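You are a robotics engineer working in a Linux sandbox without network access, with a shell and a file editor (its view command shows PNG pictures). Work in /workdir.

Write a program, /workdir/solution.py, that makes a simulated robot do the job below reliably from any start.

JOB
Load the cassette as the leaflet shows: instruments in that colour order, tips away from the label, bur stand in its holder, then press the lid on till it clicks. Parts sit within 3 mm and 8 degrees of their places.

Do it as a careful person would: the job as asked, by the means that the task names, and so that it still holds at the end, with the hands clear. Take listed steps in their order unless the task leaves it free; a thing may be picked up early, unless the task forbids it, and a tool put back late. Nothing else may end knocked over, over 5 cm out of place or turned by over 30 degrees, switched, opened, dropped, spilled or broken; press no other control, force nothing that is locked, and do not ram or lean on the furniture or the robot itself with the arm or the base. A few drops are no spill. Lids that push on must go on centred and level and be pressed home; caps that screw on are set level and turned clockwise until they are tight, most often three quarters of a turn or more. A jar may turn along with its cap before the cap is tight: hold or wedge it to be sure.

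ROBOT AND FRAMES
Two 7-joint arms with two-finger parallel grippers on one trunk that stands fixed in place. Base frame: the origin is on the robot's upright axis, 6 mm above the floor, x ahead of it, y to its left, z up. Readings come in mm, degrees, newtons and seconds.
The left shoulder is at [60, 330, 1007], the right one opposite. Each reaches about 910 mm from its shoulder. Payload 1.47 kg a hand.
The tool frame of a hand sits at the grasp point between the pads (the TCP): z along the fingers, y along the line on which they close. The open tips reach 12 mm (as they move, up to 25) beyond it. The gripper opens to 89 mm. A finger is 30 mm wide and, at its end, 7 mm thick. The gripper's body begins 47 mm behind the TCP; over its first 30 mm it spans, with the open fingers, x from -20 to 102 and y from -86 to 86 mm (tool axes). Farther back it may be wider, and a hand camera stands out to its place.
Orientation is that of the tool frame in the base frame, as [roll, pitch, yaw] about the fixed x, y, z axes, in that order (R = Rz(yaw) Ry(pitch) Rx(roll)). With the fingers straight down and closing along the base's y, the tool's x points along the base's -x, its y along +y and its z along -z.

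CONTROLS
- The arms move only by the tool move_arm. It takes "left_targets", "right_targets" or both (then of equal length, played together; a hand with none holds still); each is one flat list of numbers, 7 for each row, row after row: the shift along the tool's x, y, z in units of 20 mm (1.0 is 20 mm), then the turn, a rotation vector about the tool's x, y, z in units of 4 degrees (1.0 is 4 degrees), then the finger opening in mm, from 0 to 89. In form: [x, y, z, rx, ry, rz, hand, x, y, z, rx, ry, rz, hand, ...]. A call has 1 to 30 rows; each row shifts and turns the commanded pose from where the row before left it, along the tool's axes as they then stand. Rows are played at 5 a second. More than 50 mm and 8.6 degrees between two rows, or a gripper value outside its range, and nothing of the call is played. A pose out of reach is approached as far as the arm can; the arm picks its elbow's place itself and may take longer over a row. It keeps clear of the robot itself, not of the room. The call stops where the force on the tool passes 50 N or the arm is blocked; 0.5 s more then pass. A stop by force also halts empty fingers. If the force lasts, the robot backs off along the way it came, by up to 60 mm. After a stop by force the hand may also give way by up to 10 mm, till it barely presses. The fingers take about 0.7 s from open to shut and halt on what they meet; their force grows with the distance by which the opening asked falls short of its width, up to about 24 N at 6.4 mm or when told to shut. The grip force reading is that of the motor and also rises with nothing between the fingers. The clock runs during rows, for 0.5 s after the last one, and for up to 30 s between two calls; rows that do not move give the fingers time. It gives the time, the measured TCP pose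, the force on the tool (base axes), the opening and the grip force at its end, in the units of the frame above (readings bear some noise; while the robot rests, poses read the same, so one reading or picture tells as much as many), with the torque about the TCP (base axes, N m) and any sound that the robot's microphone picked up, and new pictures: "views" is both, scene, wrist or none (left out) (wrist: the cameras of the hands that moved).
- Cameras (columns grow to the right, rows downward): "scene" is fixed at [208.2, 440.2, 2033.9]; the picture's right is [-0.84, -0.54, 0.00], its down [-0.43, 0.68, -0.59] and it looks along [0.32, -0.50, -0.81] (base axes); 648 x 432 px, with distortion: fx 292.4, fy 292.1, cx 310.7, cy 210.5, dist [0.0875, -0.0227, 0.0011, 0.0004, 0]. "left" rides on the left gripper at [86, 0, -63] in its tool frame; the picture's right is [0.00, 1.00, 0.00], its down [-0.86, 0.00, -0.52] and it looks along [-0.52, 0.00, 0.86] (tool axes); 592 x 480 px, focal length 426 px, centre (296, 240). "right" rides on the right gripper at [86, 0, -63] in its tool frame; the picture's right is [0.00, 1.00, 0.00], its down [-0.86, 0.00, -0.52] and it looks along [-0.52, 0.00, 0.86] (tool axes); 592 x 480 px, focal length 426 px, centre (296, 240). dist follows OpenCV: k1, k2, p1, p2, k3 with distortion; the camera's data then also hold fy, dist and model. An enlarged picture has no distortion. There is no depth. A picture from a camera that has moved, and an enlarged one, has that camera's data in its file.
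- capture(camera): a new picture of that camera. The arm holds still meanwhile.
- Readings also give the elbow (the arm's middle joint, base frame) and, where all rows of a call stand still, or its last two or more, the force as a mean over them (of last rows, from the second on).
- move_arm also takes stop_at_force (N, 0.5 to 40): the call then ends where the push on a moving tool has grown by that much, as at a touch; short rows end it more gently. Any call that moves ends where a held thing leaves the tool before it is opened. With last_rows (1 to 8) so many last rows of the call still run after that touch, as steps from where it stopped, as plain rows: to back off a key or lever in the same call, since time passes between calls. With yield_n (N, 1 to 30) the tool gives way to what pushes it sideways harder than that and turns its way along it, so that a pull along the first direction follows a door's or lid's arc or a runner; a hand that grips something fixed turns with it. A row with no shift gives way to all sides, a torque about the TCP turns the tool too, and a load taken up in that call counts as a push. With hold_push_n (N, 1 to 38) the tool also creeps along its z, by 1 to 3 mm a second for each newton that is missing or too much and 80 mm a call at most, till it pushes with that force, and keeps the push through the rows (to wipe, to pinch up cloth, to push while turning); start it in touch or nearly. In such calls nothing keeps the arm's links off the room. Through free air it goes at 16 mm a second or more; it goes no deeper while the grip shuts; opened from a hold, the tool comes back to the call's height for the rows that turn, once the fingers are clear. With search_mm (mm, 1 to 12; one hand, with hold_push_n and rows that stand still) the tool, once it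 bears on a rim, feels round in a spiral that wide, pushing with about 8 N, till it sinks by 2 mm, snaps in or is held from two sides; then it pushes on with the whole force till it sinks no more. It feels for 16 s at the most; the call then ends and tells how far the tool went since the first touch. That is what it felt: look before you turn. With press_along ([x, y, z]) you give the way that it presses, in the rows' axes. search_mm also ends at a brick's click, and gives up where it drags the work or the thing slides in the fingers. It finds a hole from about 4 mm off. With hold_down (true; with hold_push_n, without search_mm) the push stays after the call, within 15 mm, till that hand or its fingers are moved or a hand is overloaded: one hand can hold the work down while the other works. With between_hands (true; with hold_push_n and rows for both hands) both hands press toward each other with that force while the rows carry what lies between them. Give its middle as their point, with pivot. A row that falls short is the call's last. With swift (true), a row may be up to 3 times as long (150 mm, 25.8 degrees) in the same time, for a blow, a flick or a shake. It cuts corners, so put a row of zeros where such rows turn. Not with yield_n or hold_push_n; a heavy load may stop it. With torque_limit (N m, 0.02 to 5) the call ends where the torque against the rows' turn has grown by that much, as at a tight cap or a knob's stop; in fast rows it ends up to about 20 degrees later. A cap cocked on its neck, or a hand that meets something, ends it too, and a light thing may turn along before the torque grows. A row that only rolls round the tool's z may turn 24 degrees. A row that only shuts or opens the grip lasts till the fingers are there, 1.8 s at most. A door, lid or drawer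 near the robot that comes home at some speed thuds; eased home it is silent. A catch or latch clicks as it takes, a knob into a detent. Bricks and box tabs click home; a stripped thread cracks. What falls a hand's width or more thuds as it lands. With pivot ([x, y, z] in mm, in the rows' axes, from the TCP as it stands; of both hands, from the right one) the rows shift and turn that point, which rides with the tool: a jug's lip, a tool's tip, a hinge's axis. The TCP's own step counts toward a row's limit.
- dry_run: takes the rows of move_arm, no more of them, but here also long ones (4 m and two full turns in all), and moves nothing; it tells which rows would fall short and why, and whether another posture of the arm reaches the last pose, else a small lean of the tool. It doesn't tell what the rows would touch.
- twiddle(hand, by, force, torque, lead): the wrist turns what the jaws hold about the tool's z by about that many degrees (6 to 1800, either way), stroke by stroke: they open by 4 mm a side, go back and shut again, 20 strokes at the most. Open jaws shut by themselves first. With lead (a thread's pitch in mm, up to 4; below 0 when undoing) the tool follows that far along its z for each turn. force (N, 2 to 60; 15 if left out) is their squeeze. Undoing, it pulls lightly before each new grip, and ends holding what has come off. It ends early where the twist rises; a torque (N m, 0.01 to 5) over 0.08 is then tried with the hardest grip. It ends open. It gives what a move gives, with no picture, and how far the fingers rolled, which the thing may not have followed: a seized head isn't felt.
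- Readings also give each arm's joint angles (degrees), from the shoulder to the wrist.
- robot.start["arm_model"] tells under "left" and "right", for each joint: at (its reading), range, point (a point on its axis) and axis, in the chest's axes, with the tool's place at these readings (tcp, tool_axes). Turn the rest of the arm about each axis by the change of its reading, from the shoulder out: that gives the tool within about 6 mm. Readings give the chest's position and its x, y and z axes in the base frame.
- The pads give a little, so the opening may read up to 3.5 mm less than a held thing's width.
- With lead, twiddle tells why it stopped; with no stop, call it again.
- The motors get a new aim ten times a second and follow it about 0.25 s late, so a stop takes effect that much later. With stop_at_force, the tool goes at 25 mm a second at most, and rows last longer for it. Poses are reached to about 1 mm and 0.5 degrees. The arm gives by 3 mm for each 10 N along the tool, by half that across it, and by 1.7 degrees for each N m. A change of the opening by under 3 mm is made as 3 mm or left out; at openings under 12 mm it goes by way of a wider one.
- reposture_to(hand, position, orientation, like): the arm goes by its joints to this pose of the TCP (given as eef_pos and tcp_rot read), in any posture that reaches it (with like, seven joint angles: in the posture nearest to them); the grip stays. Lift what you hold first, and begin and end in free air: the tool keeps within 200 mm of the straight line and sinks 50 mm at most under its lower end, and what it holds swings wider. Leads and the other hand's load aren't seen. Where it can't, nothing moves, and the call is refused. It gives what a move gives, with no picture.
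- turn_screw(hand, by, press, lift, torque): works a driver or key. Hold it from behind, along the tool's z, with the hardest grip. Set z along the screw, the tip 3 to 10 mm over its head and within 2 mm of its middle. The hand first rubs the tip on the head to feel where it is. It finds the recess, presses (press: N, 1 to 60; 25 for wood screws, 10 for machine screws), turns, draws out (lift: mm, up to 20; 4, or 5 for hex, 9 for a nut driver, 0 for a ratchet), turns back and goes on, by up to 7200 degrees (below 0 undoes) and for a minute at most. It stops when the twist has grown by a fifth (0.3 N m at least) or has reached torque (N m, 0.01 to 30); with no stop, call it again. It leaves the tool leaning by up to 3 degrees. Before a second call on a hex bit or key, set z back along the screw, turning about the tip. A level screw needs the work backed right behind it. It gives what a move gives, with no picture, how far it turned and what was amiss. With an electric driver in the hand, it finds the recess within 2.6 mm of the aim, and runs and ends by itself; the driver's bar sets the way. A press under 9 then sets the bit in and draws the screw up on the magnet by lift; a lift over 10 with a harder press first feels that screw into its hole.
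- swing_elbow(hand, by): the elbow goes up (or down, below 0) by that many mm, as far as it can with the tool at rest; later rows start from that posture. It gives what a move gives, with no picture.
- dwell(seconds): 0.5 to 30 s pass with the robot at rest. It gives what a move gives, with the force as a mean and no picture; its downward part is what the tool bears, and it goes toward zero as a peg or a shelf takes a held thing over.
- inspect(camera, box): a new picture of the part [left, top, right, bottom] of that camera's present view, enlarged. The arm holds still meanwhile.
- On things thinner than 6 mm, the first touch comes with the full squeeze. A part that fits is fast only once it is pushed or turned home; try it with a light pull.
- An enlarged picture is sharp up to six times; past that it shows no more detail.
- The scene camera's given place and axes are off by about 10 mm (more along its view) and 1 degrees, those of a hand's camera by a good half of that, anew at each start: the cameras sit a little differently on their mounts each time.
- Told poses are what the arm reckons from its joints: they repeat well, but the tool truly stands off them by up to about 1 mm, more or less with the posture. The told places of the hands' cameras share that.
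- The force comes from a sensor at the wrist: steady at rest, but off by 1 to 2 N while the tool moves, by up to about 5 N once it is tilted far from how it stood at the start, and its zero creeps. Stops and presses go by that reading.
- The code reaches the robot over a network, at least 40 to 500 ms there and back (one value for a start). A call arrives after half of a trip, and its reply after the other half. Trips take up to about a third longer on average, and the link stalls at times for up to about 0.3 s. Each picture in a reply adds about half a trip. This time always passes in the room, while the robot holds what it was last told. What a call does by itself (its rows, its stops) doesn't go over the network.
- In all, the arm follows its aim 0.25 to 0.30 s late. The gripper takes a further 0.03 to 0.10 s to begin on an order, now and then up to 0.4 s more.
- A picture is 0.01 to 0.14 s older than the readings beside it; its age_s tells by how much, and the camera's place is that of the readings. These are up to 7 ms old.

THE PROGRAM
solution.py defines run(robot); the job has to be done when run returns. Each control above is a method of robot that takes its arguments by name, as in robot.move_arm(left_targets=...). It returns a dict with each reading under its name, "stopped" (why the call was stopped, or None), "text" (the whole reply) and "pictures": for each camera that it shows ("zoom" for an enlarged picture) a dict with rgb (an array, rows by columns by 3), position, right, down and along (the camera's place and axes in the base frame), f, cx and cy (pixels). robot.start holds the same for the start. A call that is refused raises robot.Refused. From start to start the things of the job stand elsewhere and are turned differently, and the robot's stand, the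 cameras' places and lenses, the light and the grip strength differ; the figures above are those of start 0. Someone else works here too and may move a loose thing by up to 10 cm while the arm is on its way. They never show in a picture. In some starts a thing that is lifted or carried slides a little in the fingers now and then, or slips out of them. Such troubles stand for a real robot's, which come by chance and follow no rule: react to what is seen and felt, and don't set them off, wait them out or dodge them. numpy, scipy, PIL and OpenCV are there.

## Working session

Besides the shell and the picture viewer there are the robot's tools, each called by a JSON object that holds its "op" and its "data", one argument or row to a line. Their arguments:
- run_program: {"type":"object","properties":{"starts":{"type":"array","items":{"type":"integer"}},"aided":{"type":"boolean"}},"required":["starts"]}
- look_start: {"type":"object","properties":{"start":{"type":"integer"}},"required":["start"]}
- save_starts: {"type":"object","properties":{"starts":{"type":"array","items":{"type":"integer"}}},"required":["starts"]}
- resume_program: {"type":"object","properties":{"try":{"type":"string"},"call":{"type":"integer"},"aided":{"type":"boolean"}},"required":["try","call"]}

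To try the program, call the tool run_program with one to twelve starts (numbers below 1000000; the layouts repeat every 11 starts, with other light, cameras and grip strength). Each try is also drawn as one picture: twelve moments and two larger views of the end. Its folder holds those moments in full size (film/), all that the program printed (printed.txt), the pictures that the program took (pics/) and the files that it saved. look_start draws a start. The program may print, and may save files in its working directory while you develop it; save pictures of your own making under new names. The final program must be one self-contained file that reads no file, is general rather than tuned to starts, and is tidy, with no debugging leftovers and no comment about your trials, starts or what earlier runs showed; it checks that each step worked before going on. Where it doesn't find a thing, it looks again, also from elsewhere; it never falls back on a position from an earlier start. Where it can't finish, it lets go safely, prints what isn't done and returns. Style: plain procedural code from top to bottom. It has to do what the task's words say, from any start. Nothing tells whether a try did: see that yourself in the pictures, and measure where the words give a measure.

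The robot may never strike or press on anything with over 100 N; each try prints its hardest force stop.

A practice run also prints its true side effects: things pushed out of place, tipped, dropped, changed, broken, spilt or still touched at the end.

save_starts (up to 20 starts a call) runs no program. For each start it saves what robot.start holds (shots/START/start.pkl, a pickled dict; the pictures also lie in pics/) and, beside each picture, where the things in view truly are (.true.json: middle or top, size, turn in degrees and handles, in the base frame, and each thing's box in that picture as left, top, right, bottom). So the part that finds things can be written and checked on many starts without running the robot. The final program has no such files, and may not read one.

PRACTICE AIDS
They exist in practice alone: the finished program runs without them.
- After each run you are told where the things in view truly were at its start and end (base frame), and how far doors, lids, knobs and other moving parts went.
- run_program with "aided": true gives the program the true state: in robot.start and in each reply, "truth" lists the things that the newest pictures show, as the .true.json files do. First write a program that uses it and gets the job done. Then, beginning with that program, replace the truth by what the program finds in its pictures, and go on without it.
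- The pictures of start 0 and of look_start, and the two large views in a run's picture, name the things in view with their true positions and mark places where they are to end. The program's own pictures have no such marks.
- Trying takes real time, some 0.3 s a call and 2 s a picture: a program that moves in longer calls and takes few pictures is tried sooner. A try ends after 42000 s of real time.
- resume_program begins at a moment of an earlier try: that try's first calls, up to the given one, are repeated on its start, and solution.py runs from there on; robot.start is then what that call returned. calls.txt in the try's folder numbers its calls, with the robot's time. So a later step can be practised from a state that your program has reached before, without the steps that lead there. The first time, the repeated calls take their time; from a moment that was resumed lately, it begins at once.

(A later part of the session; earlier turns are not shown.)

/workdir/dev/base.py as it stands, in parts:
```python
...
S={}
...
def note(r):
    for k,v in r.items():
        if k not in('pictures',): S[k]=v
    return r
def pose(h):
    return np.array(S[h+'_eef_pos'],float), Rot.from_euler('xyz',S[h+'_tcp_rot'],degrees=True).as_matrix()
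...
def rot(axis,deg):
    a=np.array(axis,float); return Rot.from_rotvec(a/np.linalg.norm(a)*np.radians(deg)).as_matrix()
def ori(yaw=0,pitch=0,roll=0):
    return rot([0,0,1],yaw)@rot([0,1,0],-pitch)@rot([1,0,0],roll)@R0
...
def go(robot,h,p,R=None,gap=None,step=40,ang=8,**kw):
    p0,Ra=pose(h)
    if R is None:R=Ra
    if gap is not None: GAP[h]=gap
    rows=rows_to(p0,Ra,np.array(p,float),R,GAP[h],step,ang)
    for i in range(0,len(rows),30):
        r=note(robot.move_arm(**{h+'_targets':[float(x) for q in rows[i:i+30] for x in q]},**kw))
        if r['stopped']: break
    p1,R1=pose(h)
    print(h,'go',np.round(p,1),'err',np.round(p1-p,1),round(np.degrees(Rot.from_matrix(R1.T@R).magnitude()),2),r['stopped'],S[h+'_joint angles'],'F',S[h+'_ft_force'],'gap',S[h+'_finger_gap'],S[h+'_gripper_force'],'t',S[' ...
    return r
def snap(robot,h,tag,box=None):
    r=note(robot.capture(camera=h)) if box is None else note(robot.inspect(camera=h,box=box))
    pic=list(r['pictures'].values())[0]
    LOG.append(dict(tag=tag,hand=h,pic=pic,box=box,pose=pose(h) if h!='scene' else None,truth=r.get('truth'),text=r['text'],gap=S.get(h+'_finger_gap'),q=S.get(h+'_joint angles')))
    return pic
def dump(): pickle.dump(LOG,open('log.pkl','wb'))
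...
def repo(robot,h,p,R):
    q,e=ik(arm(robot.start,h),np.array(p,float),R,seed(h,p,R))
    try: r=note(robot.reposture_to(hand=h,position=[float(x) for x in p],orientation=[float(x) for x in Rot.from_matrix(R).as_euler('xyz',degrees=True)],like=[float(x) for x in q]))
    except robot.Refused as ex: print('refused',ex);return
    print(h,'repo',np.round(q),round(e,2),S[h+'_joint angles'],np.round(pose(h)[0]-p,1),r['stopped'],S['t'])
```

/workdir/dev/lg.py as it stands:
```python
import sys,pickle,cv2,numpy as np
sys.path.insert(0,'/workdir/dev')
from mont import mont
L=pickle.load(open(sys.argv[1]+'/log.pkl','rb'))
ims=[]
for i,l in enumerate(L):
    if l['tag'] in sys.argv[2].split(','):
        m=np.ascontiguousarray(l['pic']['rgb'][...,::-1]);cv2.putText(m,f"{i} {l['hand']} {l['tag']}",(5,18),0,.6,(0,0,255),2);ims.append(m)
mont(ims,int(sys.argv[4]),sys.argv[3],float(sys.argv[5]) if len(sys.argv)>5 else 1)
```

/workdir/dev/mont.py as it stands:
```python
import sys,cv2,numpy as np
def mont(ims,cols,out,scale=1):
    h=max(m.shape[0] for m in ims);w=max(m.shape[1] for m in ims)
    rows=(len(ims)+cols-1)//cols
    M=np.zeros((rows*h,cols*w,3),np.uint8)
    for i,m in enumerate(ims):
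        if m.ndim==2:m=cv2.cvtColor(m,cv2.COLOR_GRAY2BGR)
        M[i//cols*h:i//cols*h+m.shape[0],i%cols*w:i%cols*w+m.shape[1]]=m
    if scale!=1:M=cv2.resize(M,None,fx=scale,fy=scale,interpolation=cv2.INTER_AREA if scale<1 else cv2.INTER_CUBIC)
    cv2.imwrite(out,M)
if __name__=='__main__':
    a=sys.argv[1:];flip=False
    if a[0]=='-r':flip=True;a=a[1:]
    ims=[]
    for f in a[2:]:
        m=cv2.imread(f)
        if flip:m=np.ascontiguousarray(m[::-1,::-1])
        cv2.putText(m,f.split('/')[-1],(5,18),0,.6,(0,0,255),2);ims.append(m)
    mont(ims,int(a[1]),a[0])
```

View /tmp/a.png

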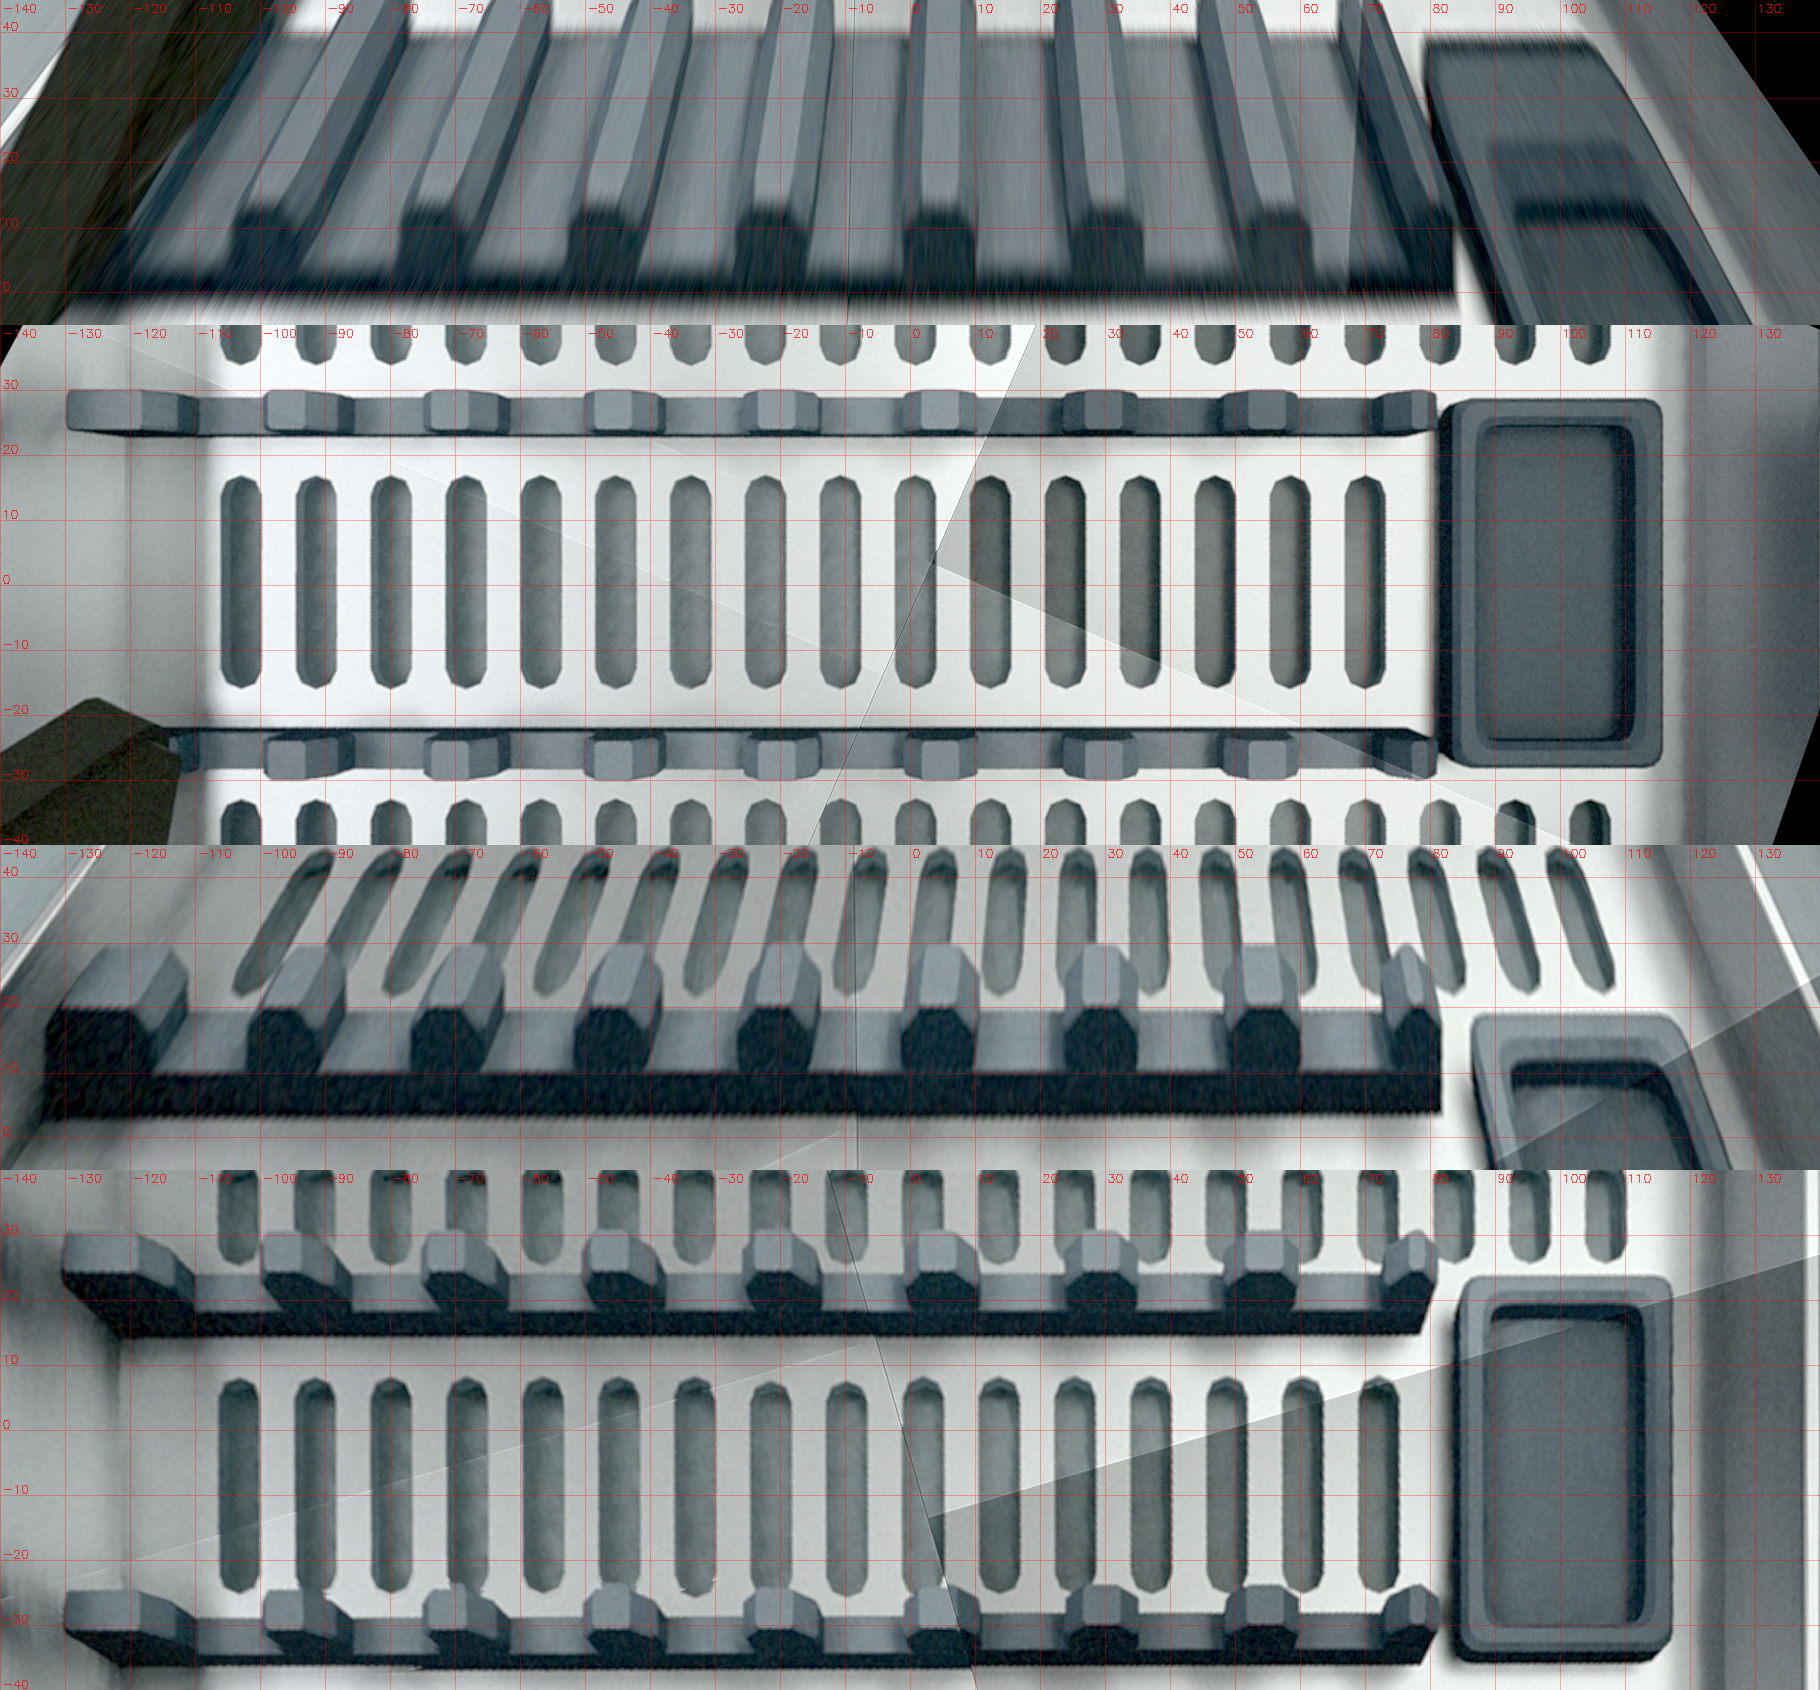

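```bash
cd /workdir; python3 - <<'EOF'
s=open('dev/base.py').read()
s=s.replace("    p0,Ra=pose(h)\n    if R is None:R=Ra","    p0,Ra=CMD.get(h) or pose(h)\n    if R is None:R=Ra")
s=s.replace("    p1,R1=pose(h)\n","    p1,R1=pose(h)\n    CMD[h]=None if r['stopped'] else (np.array(p,float),R)\n")
s=s.replace("GAP={","CMD={}\nGAP={").replace("r['stopped'],S[h+'_joint","(r['stopped'] or '')[:70],{k:v for k,v in r.items() if 'sound' in k or 'heard' in k},S[h+'_joint").replace("    print(h,'repo'","    CMD[h]=(np.array(p,float),R)\n    print(h,'repo'")
open('dev/base.py','w').write(s)
EOF
cat dev/kin.py dev/base.py > solution.py; cat >> solution.py <<'EOF'
def tr(name):
    return [ (t['centre'],t['yaw'],t['tilt'],t['foot_top_z']) for t in S['truth'] if name in t['name']]
def run(robot):
    note(robot.start)
    repo(robot,'left',[520,420,1000],ori(180));repo(robot,'right',[520,-380,1000],ori(180))
    h='right';Rc=rot([0,0,1],-95);c=np.array([689,22.7,746.])
    def carry(name,p,R1,q,R2,g0,g1,d):
        up=np.array([0,0,70.]);z1=R1[:,2];z2=R2[:,2];a=p-z1*d;b=q-z2*d
        go(robot,h,a-z1*70,R1,gap=g0);snap(robot,h,'hover')
        go(robot,h,a,R1,step=10);go(robot,h,a,R1,gap=0);snap(robot,h,'grip');print(tr(name))
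        go(robot,h,a-z1*70,R1,step=15);snap(robot,h,'held');print(tr(name))
        go(robot,h,b-z2*70,R2);snap(robot,h,'held')
        go(robot,h,b-z2*16,R2,step=12)
        go(robot,h,b+z2*3,R2,step=1,stop_at_force=3);print(tr(name))
        go(robot,h,pose(h)[0],R2,gap=g1)
        go(robot,h,b-z2*70,R2,step=12);snap(robot,h,'after');print('PLACED',q,tr(name))
    def G(side,along,flip): return rot([0,1,0],-side)@rot([1,0,0],along)@ori(-90+180*flip)
    for name,x,yaw,k,side,along in[('blue',729,-180,0,-12,13),('yellow',636,0,1,-9,11),('orange',574,-180,3,-25,0),('red',667,0,4,-3,3),('purple',760,0,5,3,3),('black',698,-180,7,0,0),('pink',605,-180,6,0,0)]:
        g=G(side,along,0)
        carry(name,np.array([x,-255,766.]),rot([0,0,1],yaw)@g,c+Rc@[-108+25*k,0,16],Rc@g,24,17,18.5)
    g=G(15,0,0)
    go(robot,h,[700,-200,880],g,gap=45)
    carry('gold',np.array([835,-255,762.]),g,c+Rc@[105,0,18],Rc@g,40,29,22)
    go(robot,h,[660,-30,930],ori(210,10),gap=89);snap(robot,h,'cas')
    for b in [[0,0,296,240],[296,0,592,240],[0,200,296,440],[296,200,592,440]]: snap(robot,h,'casz',b)
    go(robot,h,[520,-380,1000],ori(180))
    dump()
EOF
```

```text
(no output)
```

{"op": "run_program", "data": {
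  "starts": [2],
  "aided": true
}}

```text
start 2: the program ran to its end; ended at 176 s after 122 calls; force stops 0; side effects: none; picture: runs/005_start2/film.png
truly, at the start (base frame, mm): open instrument cassette middle [689.0, 23.0, 763.0], turned -95.0 degrees; blue mouth mirror middle [729.0, -255.0, 765.0], turned -180.0 degrees; yellow dental probe middle [636.0, -255.0, 765.0], turned 0.0 degrees; green gum probe middle [791.0, -255.0, 765.0], turned -180.0 degrees; orange spoon excavator middle [574.0, -254.0, 766.0], turned -180.0 degrees; red filling plugger middle [667.0, -257.0, 766.0], turned 0.0 degrees; purple ball burnisher middle [760.0, -257.0, 766.0], turned 0.0 degrees; pink hand scaler middle [605.0, -255.0, 766.0], turned -180.0 degrees; black cement spatula middle [698.0, -255.0, 766.0], turned -180.0 degrees; gold bur stand middle [835.0, -255.0, 762.0], turned 0.0 degrees; cassette lid middle [691.0, 328.0, 765.0], turned 16.0 degrees; blue lid board middle [691.0, 328.0, 751.0], turned -74.0 degrees; white instrument board middle [707.0, -255.0, 756.0], turned -90.0 degrees
truly, at the end (base frame, mm): open instrument cassette middle [689.0, 23.0, 763.0], turned -95.0 degrees; blue mouth mirror middle [697.0, 131.0, 764.0], turned -95.0 degrees; yellow dental probe middle [716.0, -192.0, 757.0], turned 103.0 degrees; green gum probe middle [792.0, -255.0, 765.0], turned -180.0 degrees; orange spoon excavator middle [693.0, 57.0, 765.0], turned -95.0 degrees; red filling plugger middle [689.0, 32.0, 765.0], turned -162.0 degrees; purple ball burnisher middle [687.0, 7.0, 765.0], turned -95.0 degrees; pink hand scaler middle [686.0, -19.0, 765.0], turned -95.0 degrees; black cement spatula middle [684.0, -43.0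, 765.0], turned -95.0 degrees; gold bur stand middle [680.0, -81.0, 765.0], turned -95.0 degrees; cassette lid middle [691.0, 328.0, 765.0], turned 16.0 degrees; blue lid board middle [691.0, 328.0, 751.0], turned -74.0 degrees; white instrument board middle [707.0, -255.0, 756.0], turned -90.0 degrees
, 1.0] gap 12.0 28.4 t 143.3
[([686.0, -19.0, 765.0], -95.0, 90, [759.0, 771.0])]
right go [685.6 -18.9 784.2] err [0.  0.3 2.2] 0.44  {} [20.8, 60.0, 11.0, 55.9, -10.6, 64.6, 35.6] F [0.1, 0.4, 3.4] gap 16.0 0.1 t 144.6
right go [685.3 -19.1 850.5] err [-0.8  0.2 -0.5] 0.36  {} [21.1, 56.0, 11.2, 52.4, -9.8, 72.1, 35.1] F [0.4, 0.0, 0.2] gap 16.8 0.0 t 146.4
PLACED [685.3394588  -19.14017732 762.        ] [([686.0, -19.0, 765.0], -95.0, 90, [759.0, 771.0])]
right go [ 700 -200  880] err [ 0.   0.1 -0.9] 0.55  {} [-8.9, 32.9, 25.5, 94.4, -24.7, 42.6, -62.8] F [0.3, 0.5, 0.1] gap 44.8 0.1 t 149.6
right go [ 811.2 -255.   850.9] err [ 1.2 -0.5  0.3] 0.52  {} [-5.3, 58.1, 22.2, 55.4, -24.4, 55.1, -74.3] F [0.2, 0.3, 0.1] gap 40.0 0.1 t 151.8
right go [ 829.3 -255.   783.3] err [ 0.5 -0.4  0.5] 0.42  {} [-2.6, 69.5, 20.4, 45.0, -24.8, 53.4, -75.6] F [0.2, 0.4, -0.1] gap 40.0 0.1 t 154.0
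right go [ 829.3 -255.   783.3] err [1.3 0.  0.3] 0.46  {} [-2.4, 70.3, 20.6, 43.4, -24.4, 54.3, -76.0] F [0.0, 0.3, 1.2] gap 25.2 27.6 t 155.8
[([837.0, -255.0, 762.0], 0.0, 0, [750.0, 775.0])]
right go [ 811.2 -255.   850.9] err [1.1 0.  0.2] 0.49  {} [-5.2, 57.9, 21.8, 55.7, -23.7, 54.8, -74.5] F [0.5, 0.4, -0.3] gap 25.2 28.4 t 157.7
[([818.0, -255.0, 830.0], 0.0, 0, [818.0, 843.0])]
right go [681.9 -58.2 852.9] err [-0.1 -0.4 -0.8] 0.25  {} [26.9, 63.4, 3.5, 37.7, -15.6, 87.7, 35.3] F [0.0, 0.1, -0.5] gap 25.2 28.2 t 160.7
right go [680.7 -72.1 800.7] err [-0.1 -0.7 -0.4] 0.37  {} [25.2, 60.5, 3.5, 51.4, -16.2, 76.6, 36.8] F [0.4, 0.0, 0.1] gap 25.2 27.3 t 162.4
right go [680.3 -77.  782.4] err [0.2 1.5 5.1] 0.37 stopped in row 15 (right hand): the force on the tool changed by as mu {} [24.9, 60.9, 3.4, 52.8, -16.2, 74.8, 36.9] F [0.0, 0.3, 0.8] gap 25.2 27.7 t 166.0
[([680.0, -81.0, 766.0], -95.0, 0, [754.0, 779.0])]
right go [680.5 -75.5 787.5] err [ 0.3 -0.2  0.3] 0.3  {} [25.0, 61.9, 3.3, 50.8, -16.0, 76.2, 37.0] F [0.3, 0.2, 0.2] gap 28.8 0.0 t 167.4
right go [681.9 -58.2 852.9] err [-0.  -0.9 -0.7] 0.14  {} [26.9, 63.6, 3.1, 37.3, -15.1, 87.8, 35.3] F [0.3, 0.2, 0.2] gap 28.8 0.1 t 170.0
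PLACED [679.84864701 -81.9004433  764.        ] [([680.0, -81.0, 765.0], -95.0, 0, [753.0, 778.0])]
right go [660 -30 930] err [  7.7 -11.9 -31.4] 15.31  {} [26.2, 67.0, 6.0, 22.7, -10.7, 98.7, 12.1] F [0.4, 0.6, -0.1] gap 88.8 0.2 t 171.5
right go [ 520 -380 1000] err [-75.   38.4 -19. ] 15.08  {} [14.5, -20.7, -11.9, 136.0, -11.6, 60.4, 21.8] F [0.6, 0.2, 0.1] gap 88.8 0.1 t 175.6
```

```bash
cd /workdir/runs/005_start2; sed 's/ {} \[[^]]*\]//; s/^right go//' printed.txt | cut -c1-200 | head -72;  python3 /workdir/dev/lg.py . hover,grip,held,after /tmp/a.png 5 .6; python3 /workdir/dev/lg.py . cas,casz /tmp/b.png 3 1
```

```text
left repo [-11.  -1.   0. 113.   0.  68. -11.] 0.0 [3.1, -1.3, -14.1, 112.9, -0.3, 68.3, -10.7] [ 0.2  0.4 -0.2] None 3.5
right repo [ -6.  -2.  -0. 114.   0.  68.  -6.] 0.0 [-4.3, -2.5, -1.9, 114.4, -0.1, 68.1, -6.1] [ 0.  -0.4  0.1] None 6.8
 [ 711.1 -235.1  850.3] err [ 0.1  0.2 -0. ] 0.44  F [0.4, -0.3, 0.3] gap 23.9 0.1 t 9.8
 [ 725.3 -250.8  783.6] err [-0.6 -0.3 -0.7] 0.29  F [0.6, 0.2, 0.2] gap 23.9 0.0 t 12.0
 [ 725.3 -250.8  783.6] err [-0.6 -0.5 -0.9] 0.29  F [0.1, 0.0, 0.2] gap 12.7 28.0 t 13.0
[([729.0, -255.0, 765.0], 180.0, 90, [758.0, 772.0]), ([691.0, 328.0, 751.0], -74.0, 0, [746.0, 756.0])]
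 [ 711.1 -235.1  850.3] err [-0.6  0.2 -0.9] 0.24  F [0.1, 0.0, 0.0] gap 12.7 27.8 t 14.8
[([714.0, -239.0, 832.0], 180.0, 90, [825.0, 839.0]), ([691.0, 328.0, 751.0], -74.0, 0, [746.0, 756.0])]
 [677.  114.2 846.3] err [0.2 0.6 0.2] 0.29  F [-0.3, -0.5, -0.5] gap 12.7 28.0 t 17.8
 [690.1 124.  794.9] err [0.4 0.4 1. ] 0.35  F [0.3, 0.2, 0.4] gap 12.7 27.6 t 19.5
 [694.7 127.5 776.8] err [-0.6 -0.1  4.9] 0.22 stopped in row 18 (right hand): the force on the tool changed by as mu F [0.3, 0.1, 0.6] gap 12.7 27.5 t 23.7
[([699.0, 131.0, 764.0], -95.0, 90, [757.0, 772.0]), ([691.0, 328.0, 751.0], -74.0, 0, [746.0, 756.0])]
 [694.1 127.4 781.7] err [-1.1 -0.7  0. ] 0.22  F [0.2, 0.1, 0.2] gap 17.2 0.0 t 25.0
 [677.  114.2 846.3] err [-1.3 -0.8  0.3] 0.19  F [0.4, 0.1, 0.3] gap 17.2 0.1 t 26.9
PLACED [698.41282022 130.28902739 762.        ] [([699.0, 131.0, 764.0], -95.0, 90, [757.0, 771.0]), ([691.0, 328.0, 751.0], -74.0, 0, [746.0, 756.0])]
 [ 649.6 -271.9  851.8] err [-0.8  0.3  1.9] 0.28  F [-0.1, 0.2, -0.3] gap 24.4 0.1 t 30.0
 [ 638.8 -258.5  783.9] err [-0.7 -1.4  0.8] 0.3  F [-1.0, 0.2, 0.9] gap 23.9 0.1 t 32.1
 [ 638.8 -258.5  783.9] err [-0.8 -1.4  0.9] 0.3  F [0.1, 0.1, 0.1] gap 12.7 28.2 t 33.3
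[([635.0, -255.0, 765.0], 0.0, 90, [759.0, 772.0])]
 [ 649.6 -271.9  851.8] err [-0.2 -0.6  0.7] 0.3  F [0.2, 0.1, -0.1] gap 12.5 28.0 t 35.0
[([646.0, -268.0, 833.0], 0.0, 90, [826.0, 840.0])]
 [678.2  93.3 847.8] err [ -12.9 -151.1    2.3] 39.27 stopped in row 8 (right hand): the held thing left the tool; the comma F [0.5, -0.2, 0.0] gap 0.0 20.3 t 37.2
 [689.2 100.7 795.4] err [0.2 0.  0.3] 0.09  F [0.3, 0.0, 0.0] gap 0.0 20.7 t 40.9
 [693.1 103.3 777. ] err [0.1 0.  0.3] 0.09  F [-0.3, -0.4, 1.7] gap 0.0 20.9 t 45.5
[([659.0, -120.0, 784.0], -43.0, 85, [771.0, 798.0])]
 [693.2 103.3 777.3] err [ 0.4 -0.3  1.3] 0.15  F [-1.1, -1.5, 3.6] gap 16.8 0.1 t 46.5
 [678.2  93.3 847.8] err [ 0.3 -0.1 -0.9] 0.09  F [0.1, 0.1, 0.1] gap 16.8 0.1 t 48.6
PLACED [696.23392665 105.38415994 762.        ] [([659.0, -120.0, 784.0], -43.0, 85, [771.0, 798.0])]
 [ 536.6 -255.   846.2] err [-0.3  0.6 -0.4] 0.36  F [0.2, 0.1, 0.0] gap 23.9 0.0 t 51.8
 [ 566.2 -255.   782.8] err [ 0.4  1.  -0.5] 0.24  F [-0.4, 0.4, 0.6] gap 23.9 0.1 t 54.0
 [ 566.2 -255.   782.8] err [ 0.2  0.7 -0.7] 0.22  F [0.1, 0.2, 0.1] gap 12.7 27.9 t 55.0
[([574.0, -254.0, 766.0], 180.0, 90, [760.0, 772.0])]
 [ 536.6 -255.   846.2] err [ 0.2  1.1 -1.1] 0.24  F [0.3, 0.3, -0.1] gap 12.7 28.1 t 56.7
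[([545.0, -254.0, 829.0], 180.0, 90, [823.0, 836.0])]
 [688.6  18.3 842.2] err [ 0.3 -0.1 -0.6] 0.14  F [0.3, 0.1, -0.2] gap 12.5 28.0 t 60.4
 [690.6  41.  793.3] err [ 0.6  1.5 -0.7] 0.1  F [0.3, -0.1, -0.2] gap 12.5 28.0 t 62.8
 [691.3  49.  776. ] err [-0.3 -2.3  8.6] 0.22 stopped in row 11 (right hand): the force on the tool changed by as mu F [0.2, 2.6, 0.7] gap 12.5 27.5 t 65.5
[([692.0, 54.0, 769.0], -95.0, 90, [762.0, 777.0])]
 [691.   46.7 784.6] err [ 0.6 -1.1  0.7] 0.28  F [0.4, 0.1, 0.1] gap 16.8 0.0 t 66.9
 [688.6  18.3 842.2] err [-0.1 -1.4 -0.1] 0.28  F [0.1, 0.0, 0.1] gap 16.8 0.1 t 68.7
PLACED [691.87613951  55.57442504 762.        ] [([693.0, 57.0, 765.0], -95.0, 90, [757.0, 773.0])]
 [ 671.6 -259.6  854.3] err [-0.  -0.5  2.3] 0.15  F [0.0, 0.6, 0.1] gap 23.9 0.0 t 71.9
 [ 668.  -256.   784.4] err [ 2.2 -1.5  5.6] 0.52  F [-0.1, -0.6, 6.2] gap 23.9 0.0 t 74.0
 [ 668.  -256.   784.4] err [ 0.5 -0.4  2.9] 0.56  F [0.5, 0.8, 2.7] gap 12.5 27.6 t 75.0
[([668.0, -256.0, 766.0], 0.0, 90, [758.0, 775.0])]
 [ 671.6 -259.6  854.3] err [-0.1 -0.9  1.7] 0.27  F [0.3, 0.3, -0.1] gap 12.5 28.2 t 76.7
[([671.0, -260.0, 835.0], -1.0, 90, [826.0, 844.0])]
 [684.7  26.5 850.3] err [-0.2 -1.   0.8] 0.36  F [0.3, 0.2, -0.3] gap 12.5 28.1 t 80.5
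 [687.7  29.  796.4] err [-0.  -2.   0.4] 0.44  F [0.5, 0.2, 0.3] gap 12.5 27.6 t 82.2
 [688.8  29.9 777.5] err [-0.4 -1.4 12.4] 0.41 stopped in row 11 (right hand): the force on the tool changed by as mu F [0.3, 1.2, 1.0] gap 12.5 27.7 t 85.0
[([689.0, 30.0, 769.0], -96.0, 89, [760.0, 778.0])]
 [688.4  28.5 789.9] err [-0.1 -1.6  0.1] 0.3  F [0.2, 0.2, 0.2] gap 17.2 0.0 t 86.3
 [684.7  26.5 850.3] err [-0.1 -2.  -0.1] 0.4  F [0.5, 0.2, -0.4] gap 17.2 0.0 t 88.1
PLACED [689.69724594  30.66955758 762.        ] [([689.0, 32.0, 765.0], 171.0, 90, [759.0, 771.0])]
 [ 755.4 -259.6  854.3] err [-1.2 -1.3 -1.1] 0.41  F [-0.2, 0.1, -0.1] gap 24.4 0.1 t 91.2
 [ 759.  -256.   784.4] err [-0.6 -0.9 -0.2] 0.41  F [0.3, 0.4, 0.5] gap 24.4 0.1 t 93.2
 [ 759.  -256.   784.4] err [-0.7 -0.8 -0.6] 0.48  F [0.4, 0.1, 0.2] gap 12.0 28.1 t 94.2
[([760.0, -257.0, 766.0], 0.0, 90, [760.0, 772.0])]
 [ 755.4 -259.6  854.3] err [-1.1 -1.3 -1.1] 0.48  F [0.5, 0.0, -0.7] gap 12.0 27.6 t 95.9
[([756.0, -261.0, 834.0], 0.0, 86, [822.0, 845.0])]
 [683.3  10.8 850.3] err [-0.8 -0.9  0.1] 0.45  F [0.5, 0.0, -0.1] gap 12.0 27.7 t 99.1
 [685.9   7.7 796.4] err [-0.8 -1.5  0.7] 0.52  F [0.4, 0.3, 0.0] gap 12.0 27.9 t 101.0
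 [686.8   6.6 777.5] err [-1.   0.1  8.3] 0.45 stopped in row 14 (right hand): the force on the tool changed by as mu F [0.7, 1.6, 0.8] gap 12.0 27.4 t 104.3
[([686.0, 6.0, 767.0], -95.0, 87, [756.0, 777.0])]
 [685.8   6.7 785.8] err [ 0.4 -0.7  0.4] 0.33  F [0.0, -1.6, 0.8] gap 16.4 0.1 t 106.5
 [683.3  10.8 850.3] err [-0.3  0.5  0.6] 0.27  F [0.2, 0.2, -0.1] gap 16.8 0.1 t 108.3
PLACED [687.51835237   5.76469013 762.        ] [([686.0, 6.0, 765.0], -95.0, 90, [759.0, 771.0])]
 [ 698.  -255.   854.5] err [-0.2  0.9  1.2] 0.14  F [0.2, 0.4, 0.5] gap 23.9 0.2 t 111.2
 [ 698.  -255.   784.5] err [-0.7 -0.1  0.9] 0.3  F [0.2, 0.3, 0.0] gap 23.9 0.1 t 113.2
 [ 698.  -255.   784.5] err [-0.7 -0.1  1.1] 0.25  F [0.2, 0.4, 0.1] gap 12.5 27.6 t 114.2
[([698.0, -256.0, 766.0], 180.0, 90, [760.0, 773.0])]
 [ 698.  -255.   854.5] err [-1.   0.4  1. ] 0.25  F [0.4, 0.1, -0.1] gap 12.5 28.0 t 115.9
```

View /tmp/a.png

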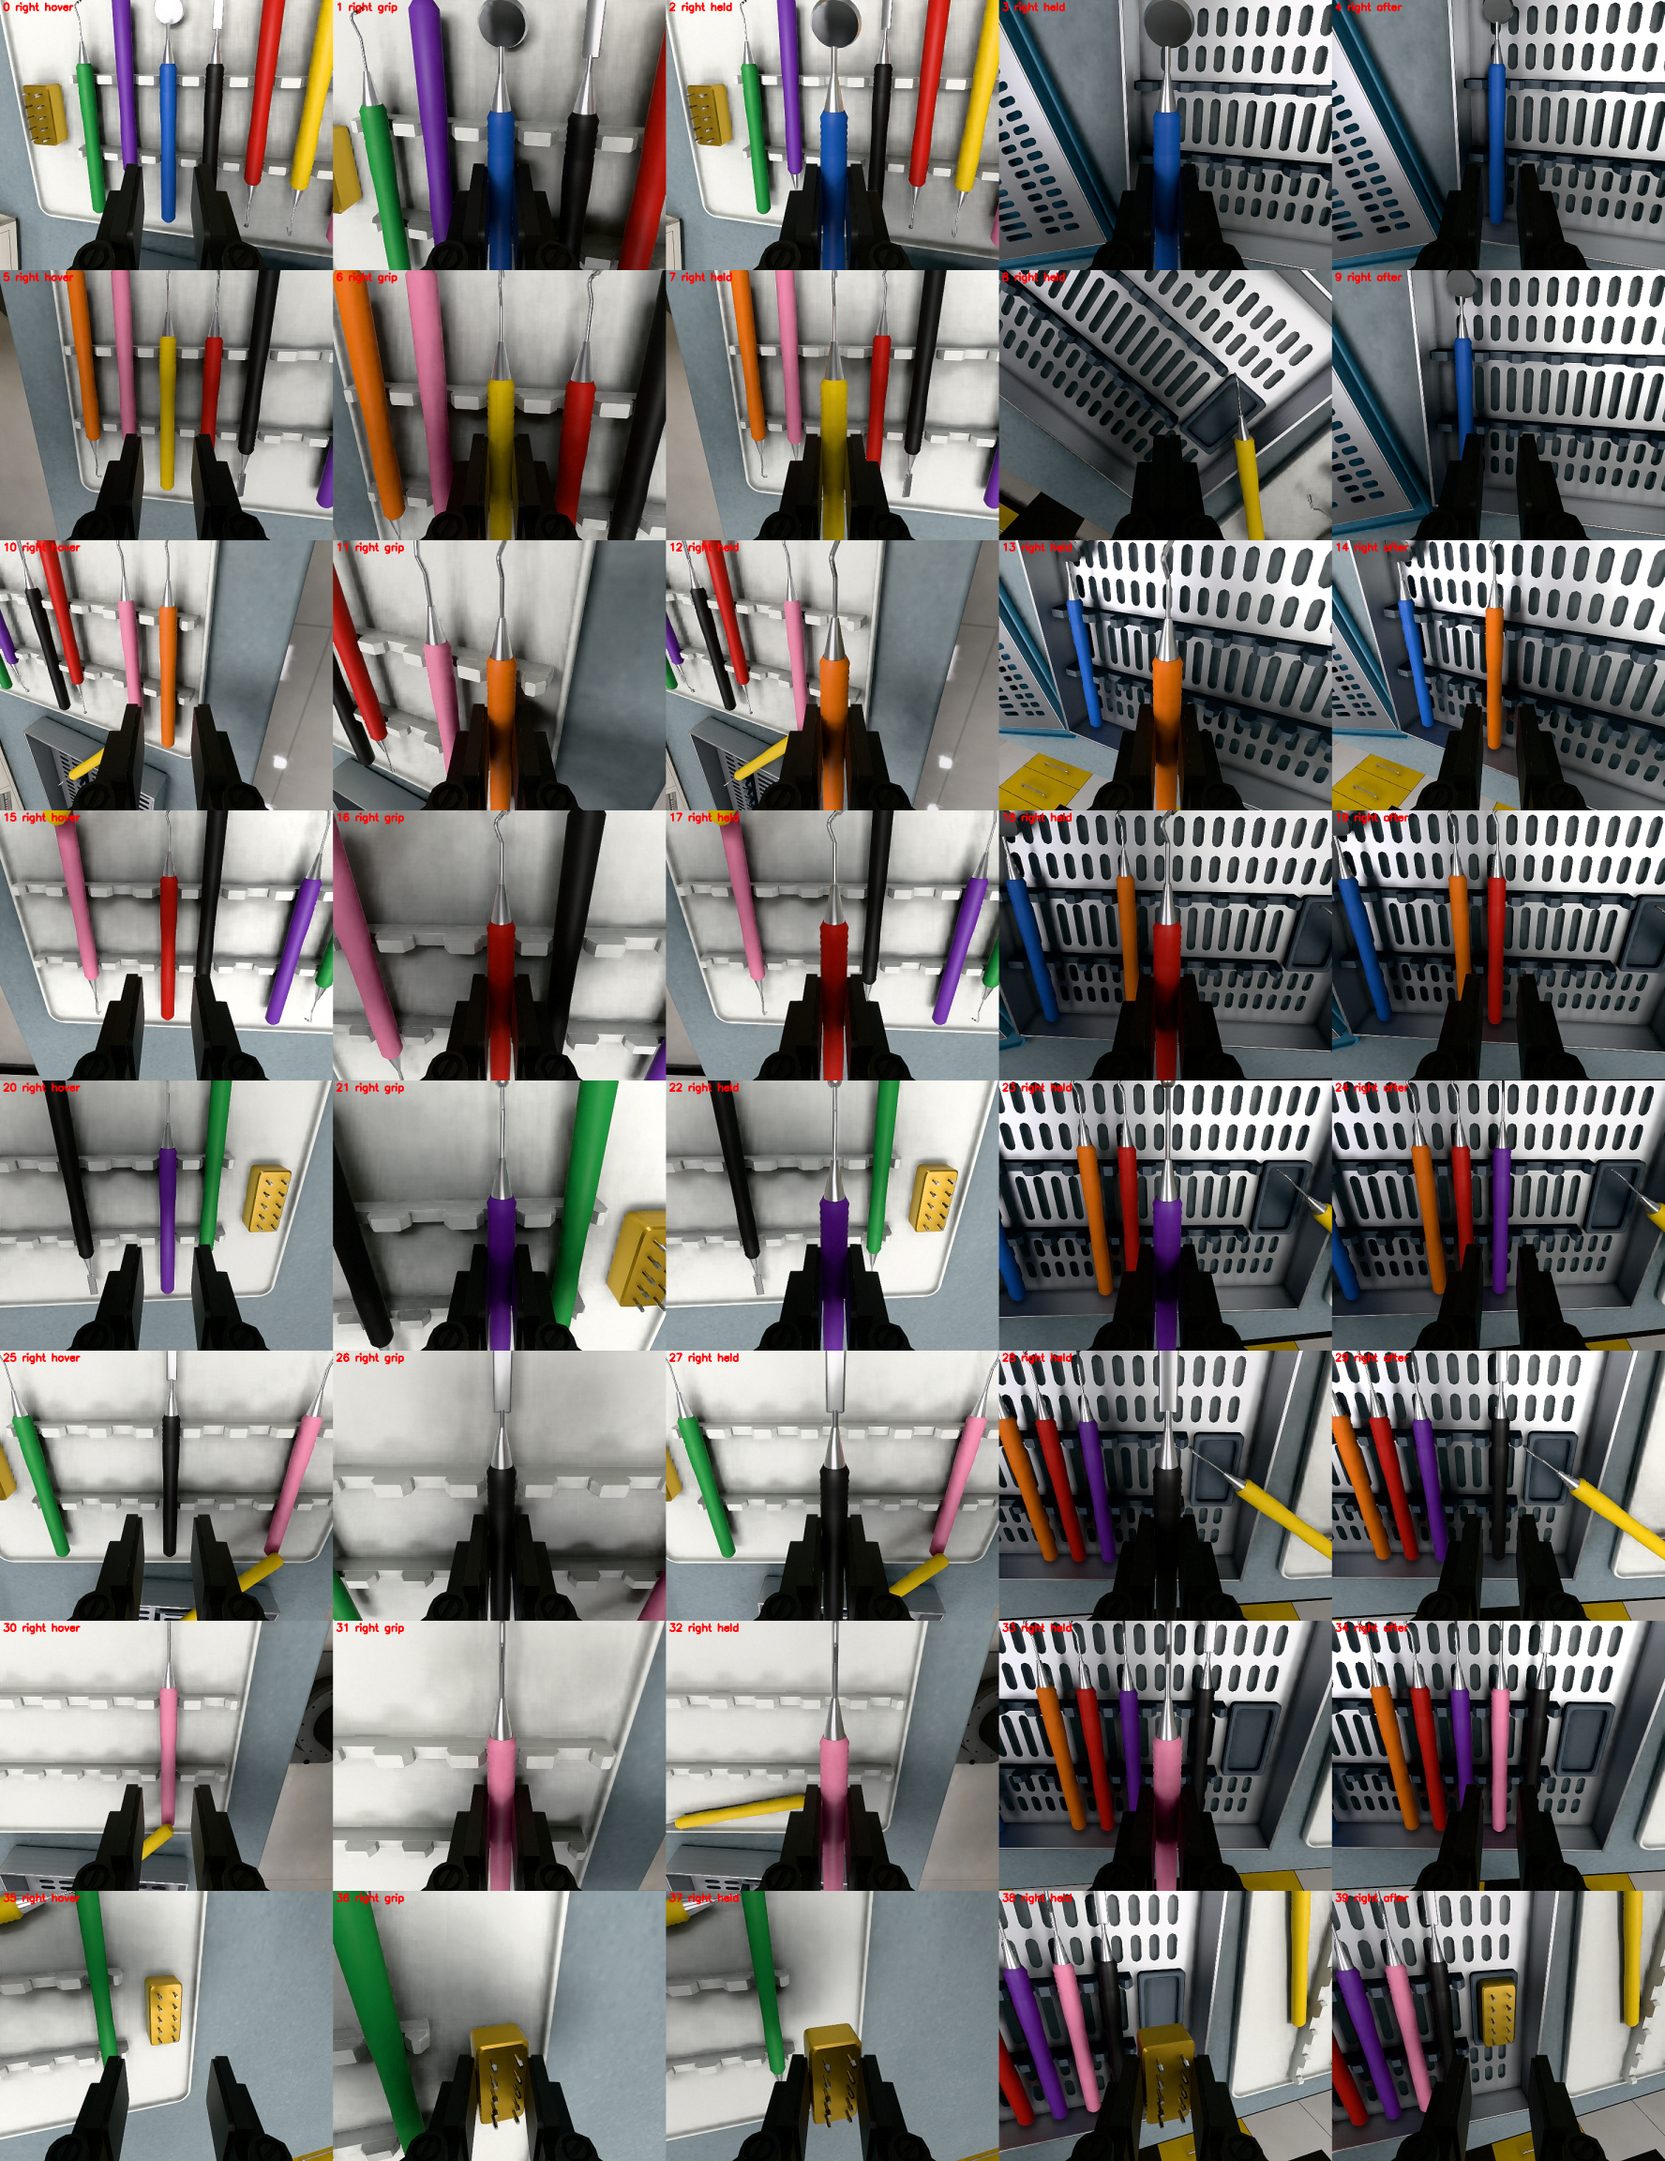

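```bash
cd /workdir; cat dev/kin.py dev/base.py > solution.py; cat >> solution.py <<'EOF'
def tr(name):
    return [ (t['centre'],t['yaw'],t['tilt'],t['foot_top_z']) for t in S['truth'] if name in t['name']]
def run(robot):
    note(robot.start)
    repo(robot,'left',[520,420,1000],ori(180));repo(robot,'right',[520,-380,1000],ori(180))
    h='right';Rc=rot([0,0,1],-95);c=np.array([689,22.7,746.])
    for yaw in(180,90):
      go(robot,h,[400,-450,830],ori(yaw),gap=0);x=400
      for d in ((10,1.5,3,5,8,14,22,35,50) if yaw==180 else (1.5,3,5,7,9,12,15,18,22,26,30,36,42,50,60)):
        go(robot,h,[x,-450,770.2-d],ori(yaw),step=15)
        go(robot,h,[x+(90 if x==400 else 15),-450,770.2-d],ori(yaw),step=3 if x==400 else .5,stop_at_force=2.5)
        print('PROF',yaw,d,S['right_eef_pos'],S['right_tcp_rot'],S['right_ft_force']);x=S['right_eef_pos'][0]-10
        go(robot,h,[x,-450,770.2-d],ori(yaw),step=15)
      go(robot,h,[400,-450,740],ori(yaw));go(robot,h,[400,-450,830],ori(yaw))
    go(robot,h,[520,-420,1000],ori(180),gap=89)
    h='left'
    R1=ori(180+16);a=np.array([691,328,792.])
    go(robot,h,a+[0,0,70],R1,gap=40);snap(robot,h,'lid')
    t=a+[0,0,70]
    for i in range(4):
        p,R=pose(h);cp,cR=CMD[h];go(robot,h,cp+t-p,R1@R.T@cR);print('SETTLE',np.round(pose(h)[0]-t,1),np.round(Rot.from_matrix(pose(h)[1]@R1.T).as_rotvec(degrees=True),2));snap(robot,h,'settle')
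    go(robot,h,a,R1,step=10);go(robot,h,a,R1,gap=0);snap(robot,h,'lid');print(tr('lid'))
    go(robot,h,a+[0,0,70],R1,step=10);snap(robot,h,'lid');print(tr('cassette'));note(robot.dwell(seconds=1));print(S['text'])
    R2=ori(180-95);b=c+[0,0,63]
    go(robot,h,b+[0,0,50],R2,step=25,ang=6);snap(robot,h,'lid');print(tr('cassette'))
    go(robot,h,b+[0,0,22],R2,step=10);t=b+[0,0,22]
    p,R=pose(h);cp,cR=CMD[h];go(robot,h,cp+t-p,R2@R.T@cR);print('SETTLE',np.round(pose(h)[0]-t,1));snap(robot,h,'lid');print(tr('cassette'))
    go(robot,h,CMD[h][0]-[0,0,29],step=1,stop_at_force=4);snap(robot,h,'lid');print(tr('cassette'))
    for F in(8,16,25,35):
        r=note(robot.move_arm(left_targets=[0,0,0,0,0,0,0]*8,hold_push_n=F));print(F,r['text'],[k for k in r]);print(tr('cassette'))
    snap(robot,h,'lid');CMD[h]=None
    go(robot,h,pose(h)[0],gap=40);go(robot,h,b+[0,0,60],R2);snap(robot,h,'lid');print(tr('cassette'))
    dump()
EOF
```

```text
(no output)
```

{"op": "run_program", "data": {
  "starts": [2],
  "aided": true
}}

```text
start 2: the program ran to its end; ended at 215 s after 112 calls; force stops 0; side effects: none; picture: runs/006_start2/film.png
truly, at the start (base frame, mm): open instrument cassette middle [689.0, 23.0, 763.0], turned -95.0 degrees; blue mouth mirror middle [729.0, -255.0, 765.0], turned -180.0 degrees; yellow dental probe middle [636.0, -255.0, 765.0], turned 0.0 degrees; green gum probe middle [791.0, -255.0, 765.0], turned -180.0 degrees; orange spoon excavator middle [574.0, -254.0, 766.0], turned -180.0 degrees; red filling plugger middle [667.0, -257.0, 766.0], turned 0.0 degrees; purple ball burnisher middle [760.0, -257.0, 766.0], turned 0.0 degrees; pink hand scaler middle [605.0, -255.0, 766.0], turned -180.0 degrees;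 black cement spatula middle [698.0, -255.0, 766.0], turned -180.0 degrees; gold bur stand middle [835.0, -255.0, 762.0], turned 0.0 degrees; cassette lid middle [691.0, 328.0, 765.0], turned 16.0 degrees; blue lid board middle [691.0, 328.0, 751.0], turned -74.0 degrees; white instrument board middle [707.0, -255.0, 756.0], turned -90.0 degrees
truly, at the end (base frame, mm): open instrument cassette middle [689.0, 23.0, 763.0], turned -95.0 degrees; blue mouth mirror middle [729.0, -255.0, 765.0], turned -180.0 degrees; yellow dental probe middle [636.0, -255.0, 765.0], turned 0.0 degrees; green gum probe middle [791.0, -255.0, 765.0], turned -180.0 degrees; orange spoon excavator middle [574.0, -254.0, 766.0], turned -180.0 degrees; red filling plugger middle [667.0, -257.0, 766.0], turned 0.0 degrees; purple ball burnisher middle [760.0, -257.0, 766.0], turned 0.0 degrees; pink hand scaler middle [605.0, -255.0, 766.0], turned -180.0 degrees; black cement spatula middle [698.0, -255.0, 766.0], turned -180.0 degrees; gold bur stand middle [835.0, -255.0, 762.0], turned 0.0 degrees; cassette lid middle [689.0, 23.0, 785.0], turned -95.0 degrees; white instrument board middle [707.0, -255.0, 756.0], turned -90.0 degrees; blue lid board middle [691.0, 328.0, 751.0], turned -74.0 degrees; filling set leaflet middle [1035.0, 56.0, 879.0], turned -101.0 degrees
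 tool's z of: [120.0, -260.0]
chest position: [-0.7, 0.0, 1007.0]
chest axes: [[1.0, 0.0, 0.0007], [0.0, 1.0, -0.0002], [-0.0007, 0.0002, 1.0]] ['stopped', 'text', 't', 'left_eef_pos', 'left_tcp_rot', 'left_ft_force', 'left_mean force', 'left_moment', 'left_finger_gap', 'left_gripper_force', 'left_joint angles', 'left_elbow', 'right_eef_pos', 'right_tcp_rot', 'right_ft_force', 'right_mean force', 'right_moment', 'right_finger_gap', 'right_gripper_force', 'right_joint angles', 'right_elbow', "left joints allow a turn about the tool's z of", 'chest position', 'chest axes', 'truth', 'pictures']
[([689.0, 23.0, 763.0], -95.0, 0, [746.0, 780.0]), ([690.0, 23.0, 786.0], -95.0, 0, [771.0, 801.0])]
35 t: 211.6
left_eef_pos: [689.8, 22.2, 807.8]
left_tcp_rot: [-179.9, -0.1, -95.3]
left_ft_force: [-16.9, 10.7, 31.6]
left_mean force: [-14.87, 9.77, 28.66]
left_moment: [0.29, 0.44, -0.11]
left_finger_gap: 14.0
left_gripper_force: 27.8
left_joint angles: [19.7, 60.1, 13.1, 52.5, -12.2, 68.4, -64.5]
left_elbow: [318.9, 225.0, 1109.0]
right_eef_pos: [519.7, -419.7, 1000.9]
right_tcp_rot: [179.9, 0.0, -0.2]
right_ft_force: [0.0, 0.2, 0.2]
right_mean force: [-0.04, 0.31, 0.16]
right_moment: [-0.03, 0.0, 0.0]
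right_finger_gap: 88.8
right_gripper_force: 0.1
right_joint angles: [-6.7, -1.2, -4.3, 112.8, -0.2, 68.4, -10.7]
right_elbow: [106.1, -339.1, 1301.1]
left joints allow a turn about the tool's z of: [120.0, -260.0]
chest position: [-1.1, 0.1, 1007.0]
chest axes: [[1.0, 0.0, 0.0011], [0.0, 1.0, -0.0002], [-0.0011, 0.0002, 1.0]]
heard: snap ['stopped', 'text', 't', 'left_eef_pos', 'left_tcp_rot', 'left_ft_force', 'left_mean force', 'left_moment', 'left_finger_gap', 'left_gripper_force', 'left_joint angles', 'left_elbow', 'right_eef_pos', 'right_tcp_rot', 'right_ft_force', 'right_mean force', 'right_moment', 'right_finger_gap', 'right_gripper_force', 'right_joint angles', 'right_elbow', "left joints allow a turn about the tool's z of", 'chest position', 'chest axes', 'heard', 'truth', 'pictures']
[([689.0, 23.0, 763.0], -95.0, 0, [746.0, 780.0]), ([689.0, 23.0, 785.0], -95.0, 0, [770.0, 800.0])]
left go [689.8  22.2 807.8] err [0. 0. 0.] 0.0  {} [19.6, 59.8, 13.1, 53.0, -12.2, 68.3, -64.4] F [-0.3, 0.0, -0.2] gap 39.6 0.0 t 213.5
left go [689.   22.7 869. ] err [ -0.8   0.5 -26. ] 0.47  {} [20.0, 57.9, 13.2, 50.4, -11.8, 73.1, -64.2] F [-0.1, 0.1, 0.4] gap 39.6 0.1 t 214.6
[([689.0, 23.0, 763.0], -95.0, 0, [746.0, 780.0]), ([689.0, 23.0, 785.0], -95.0, 0, [770.0, 800.0])]
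```

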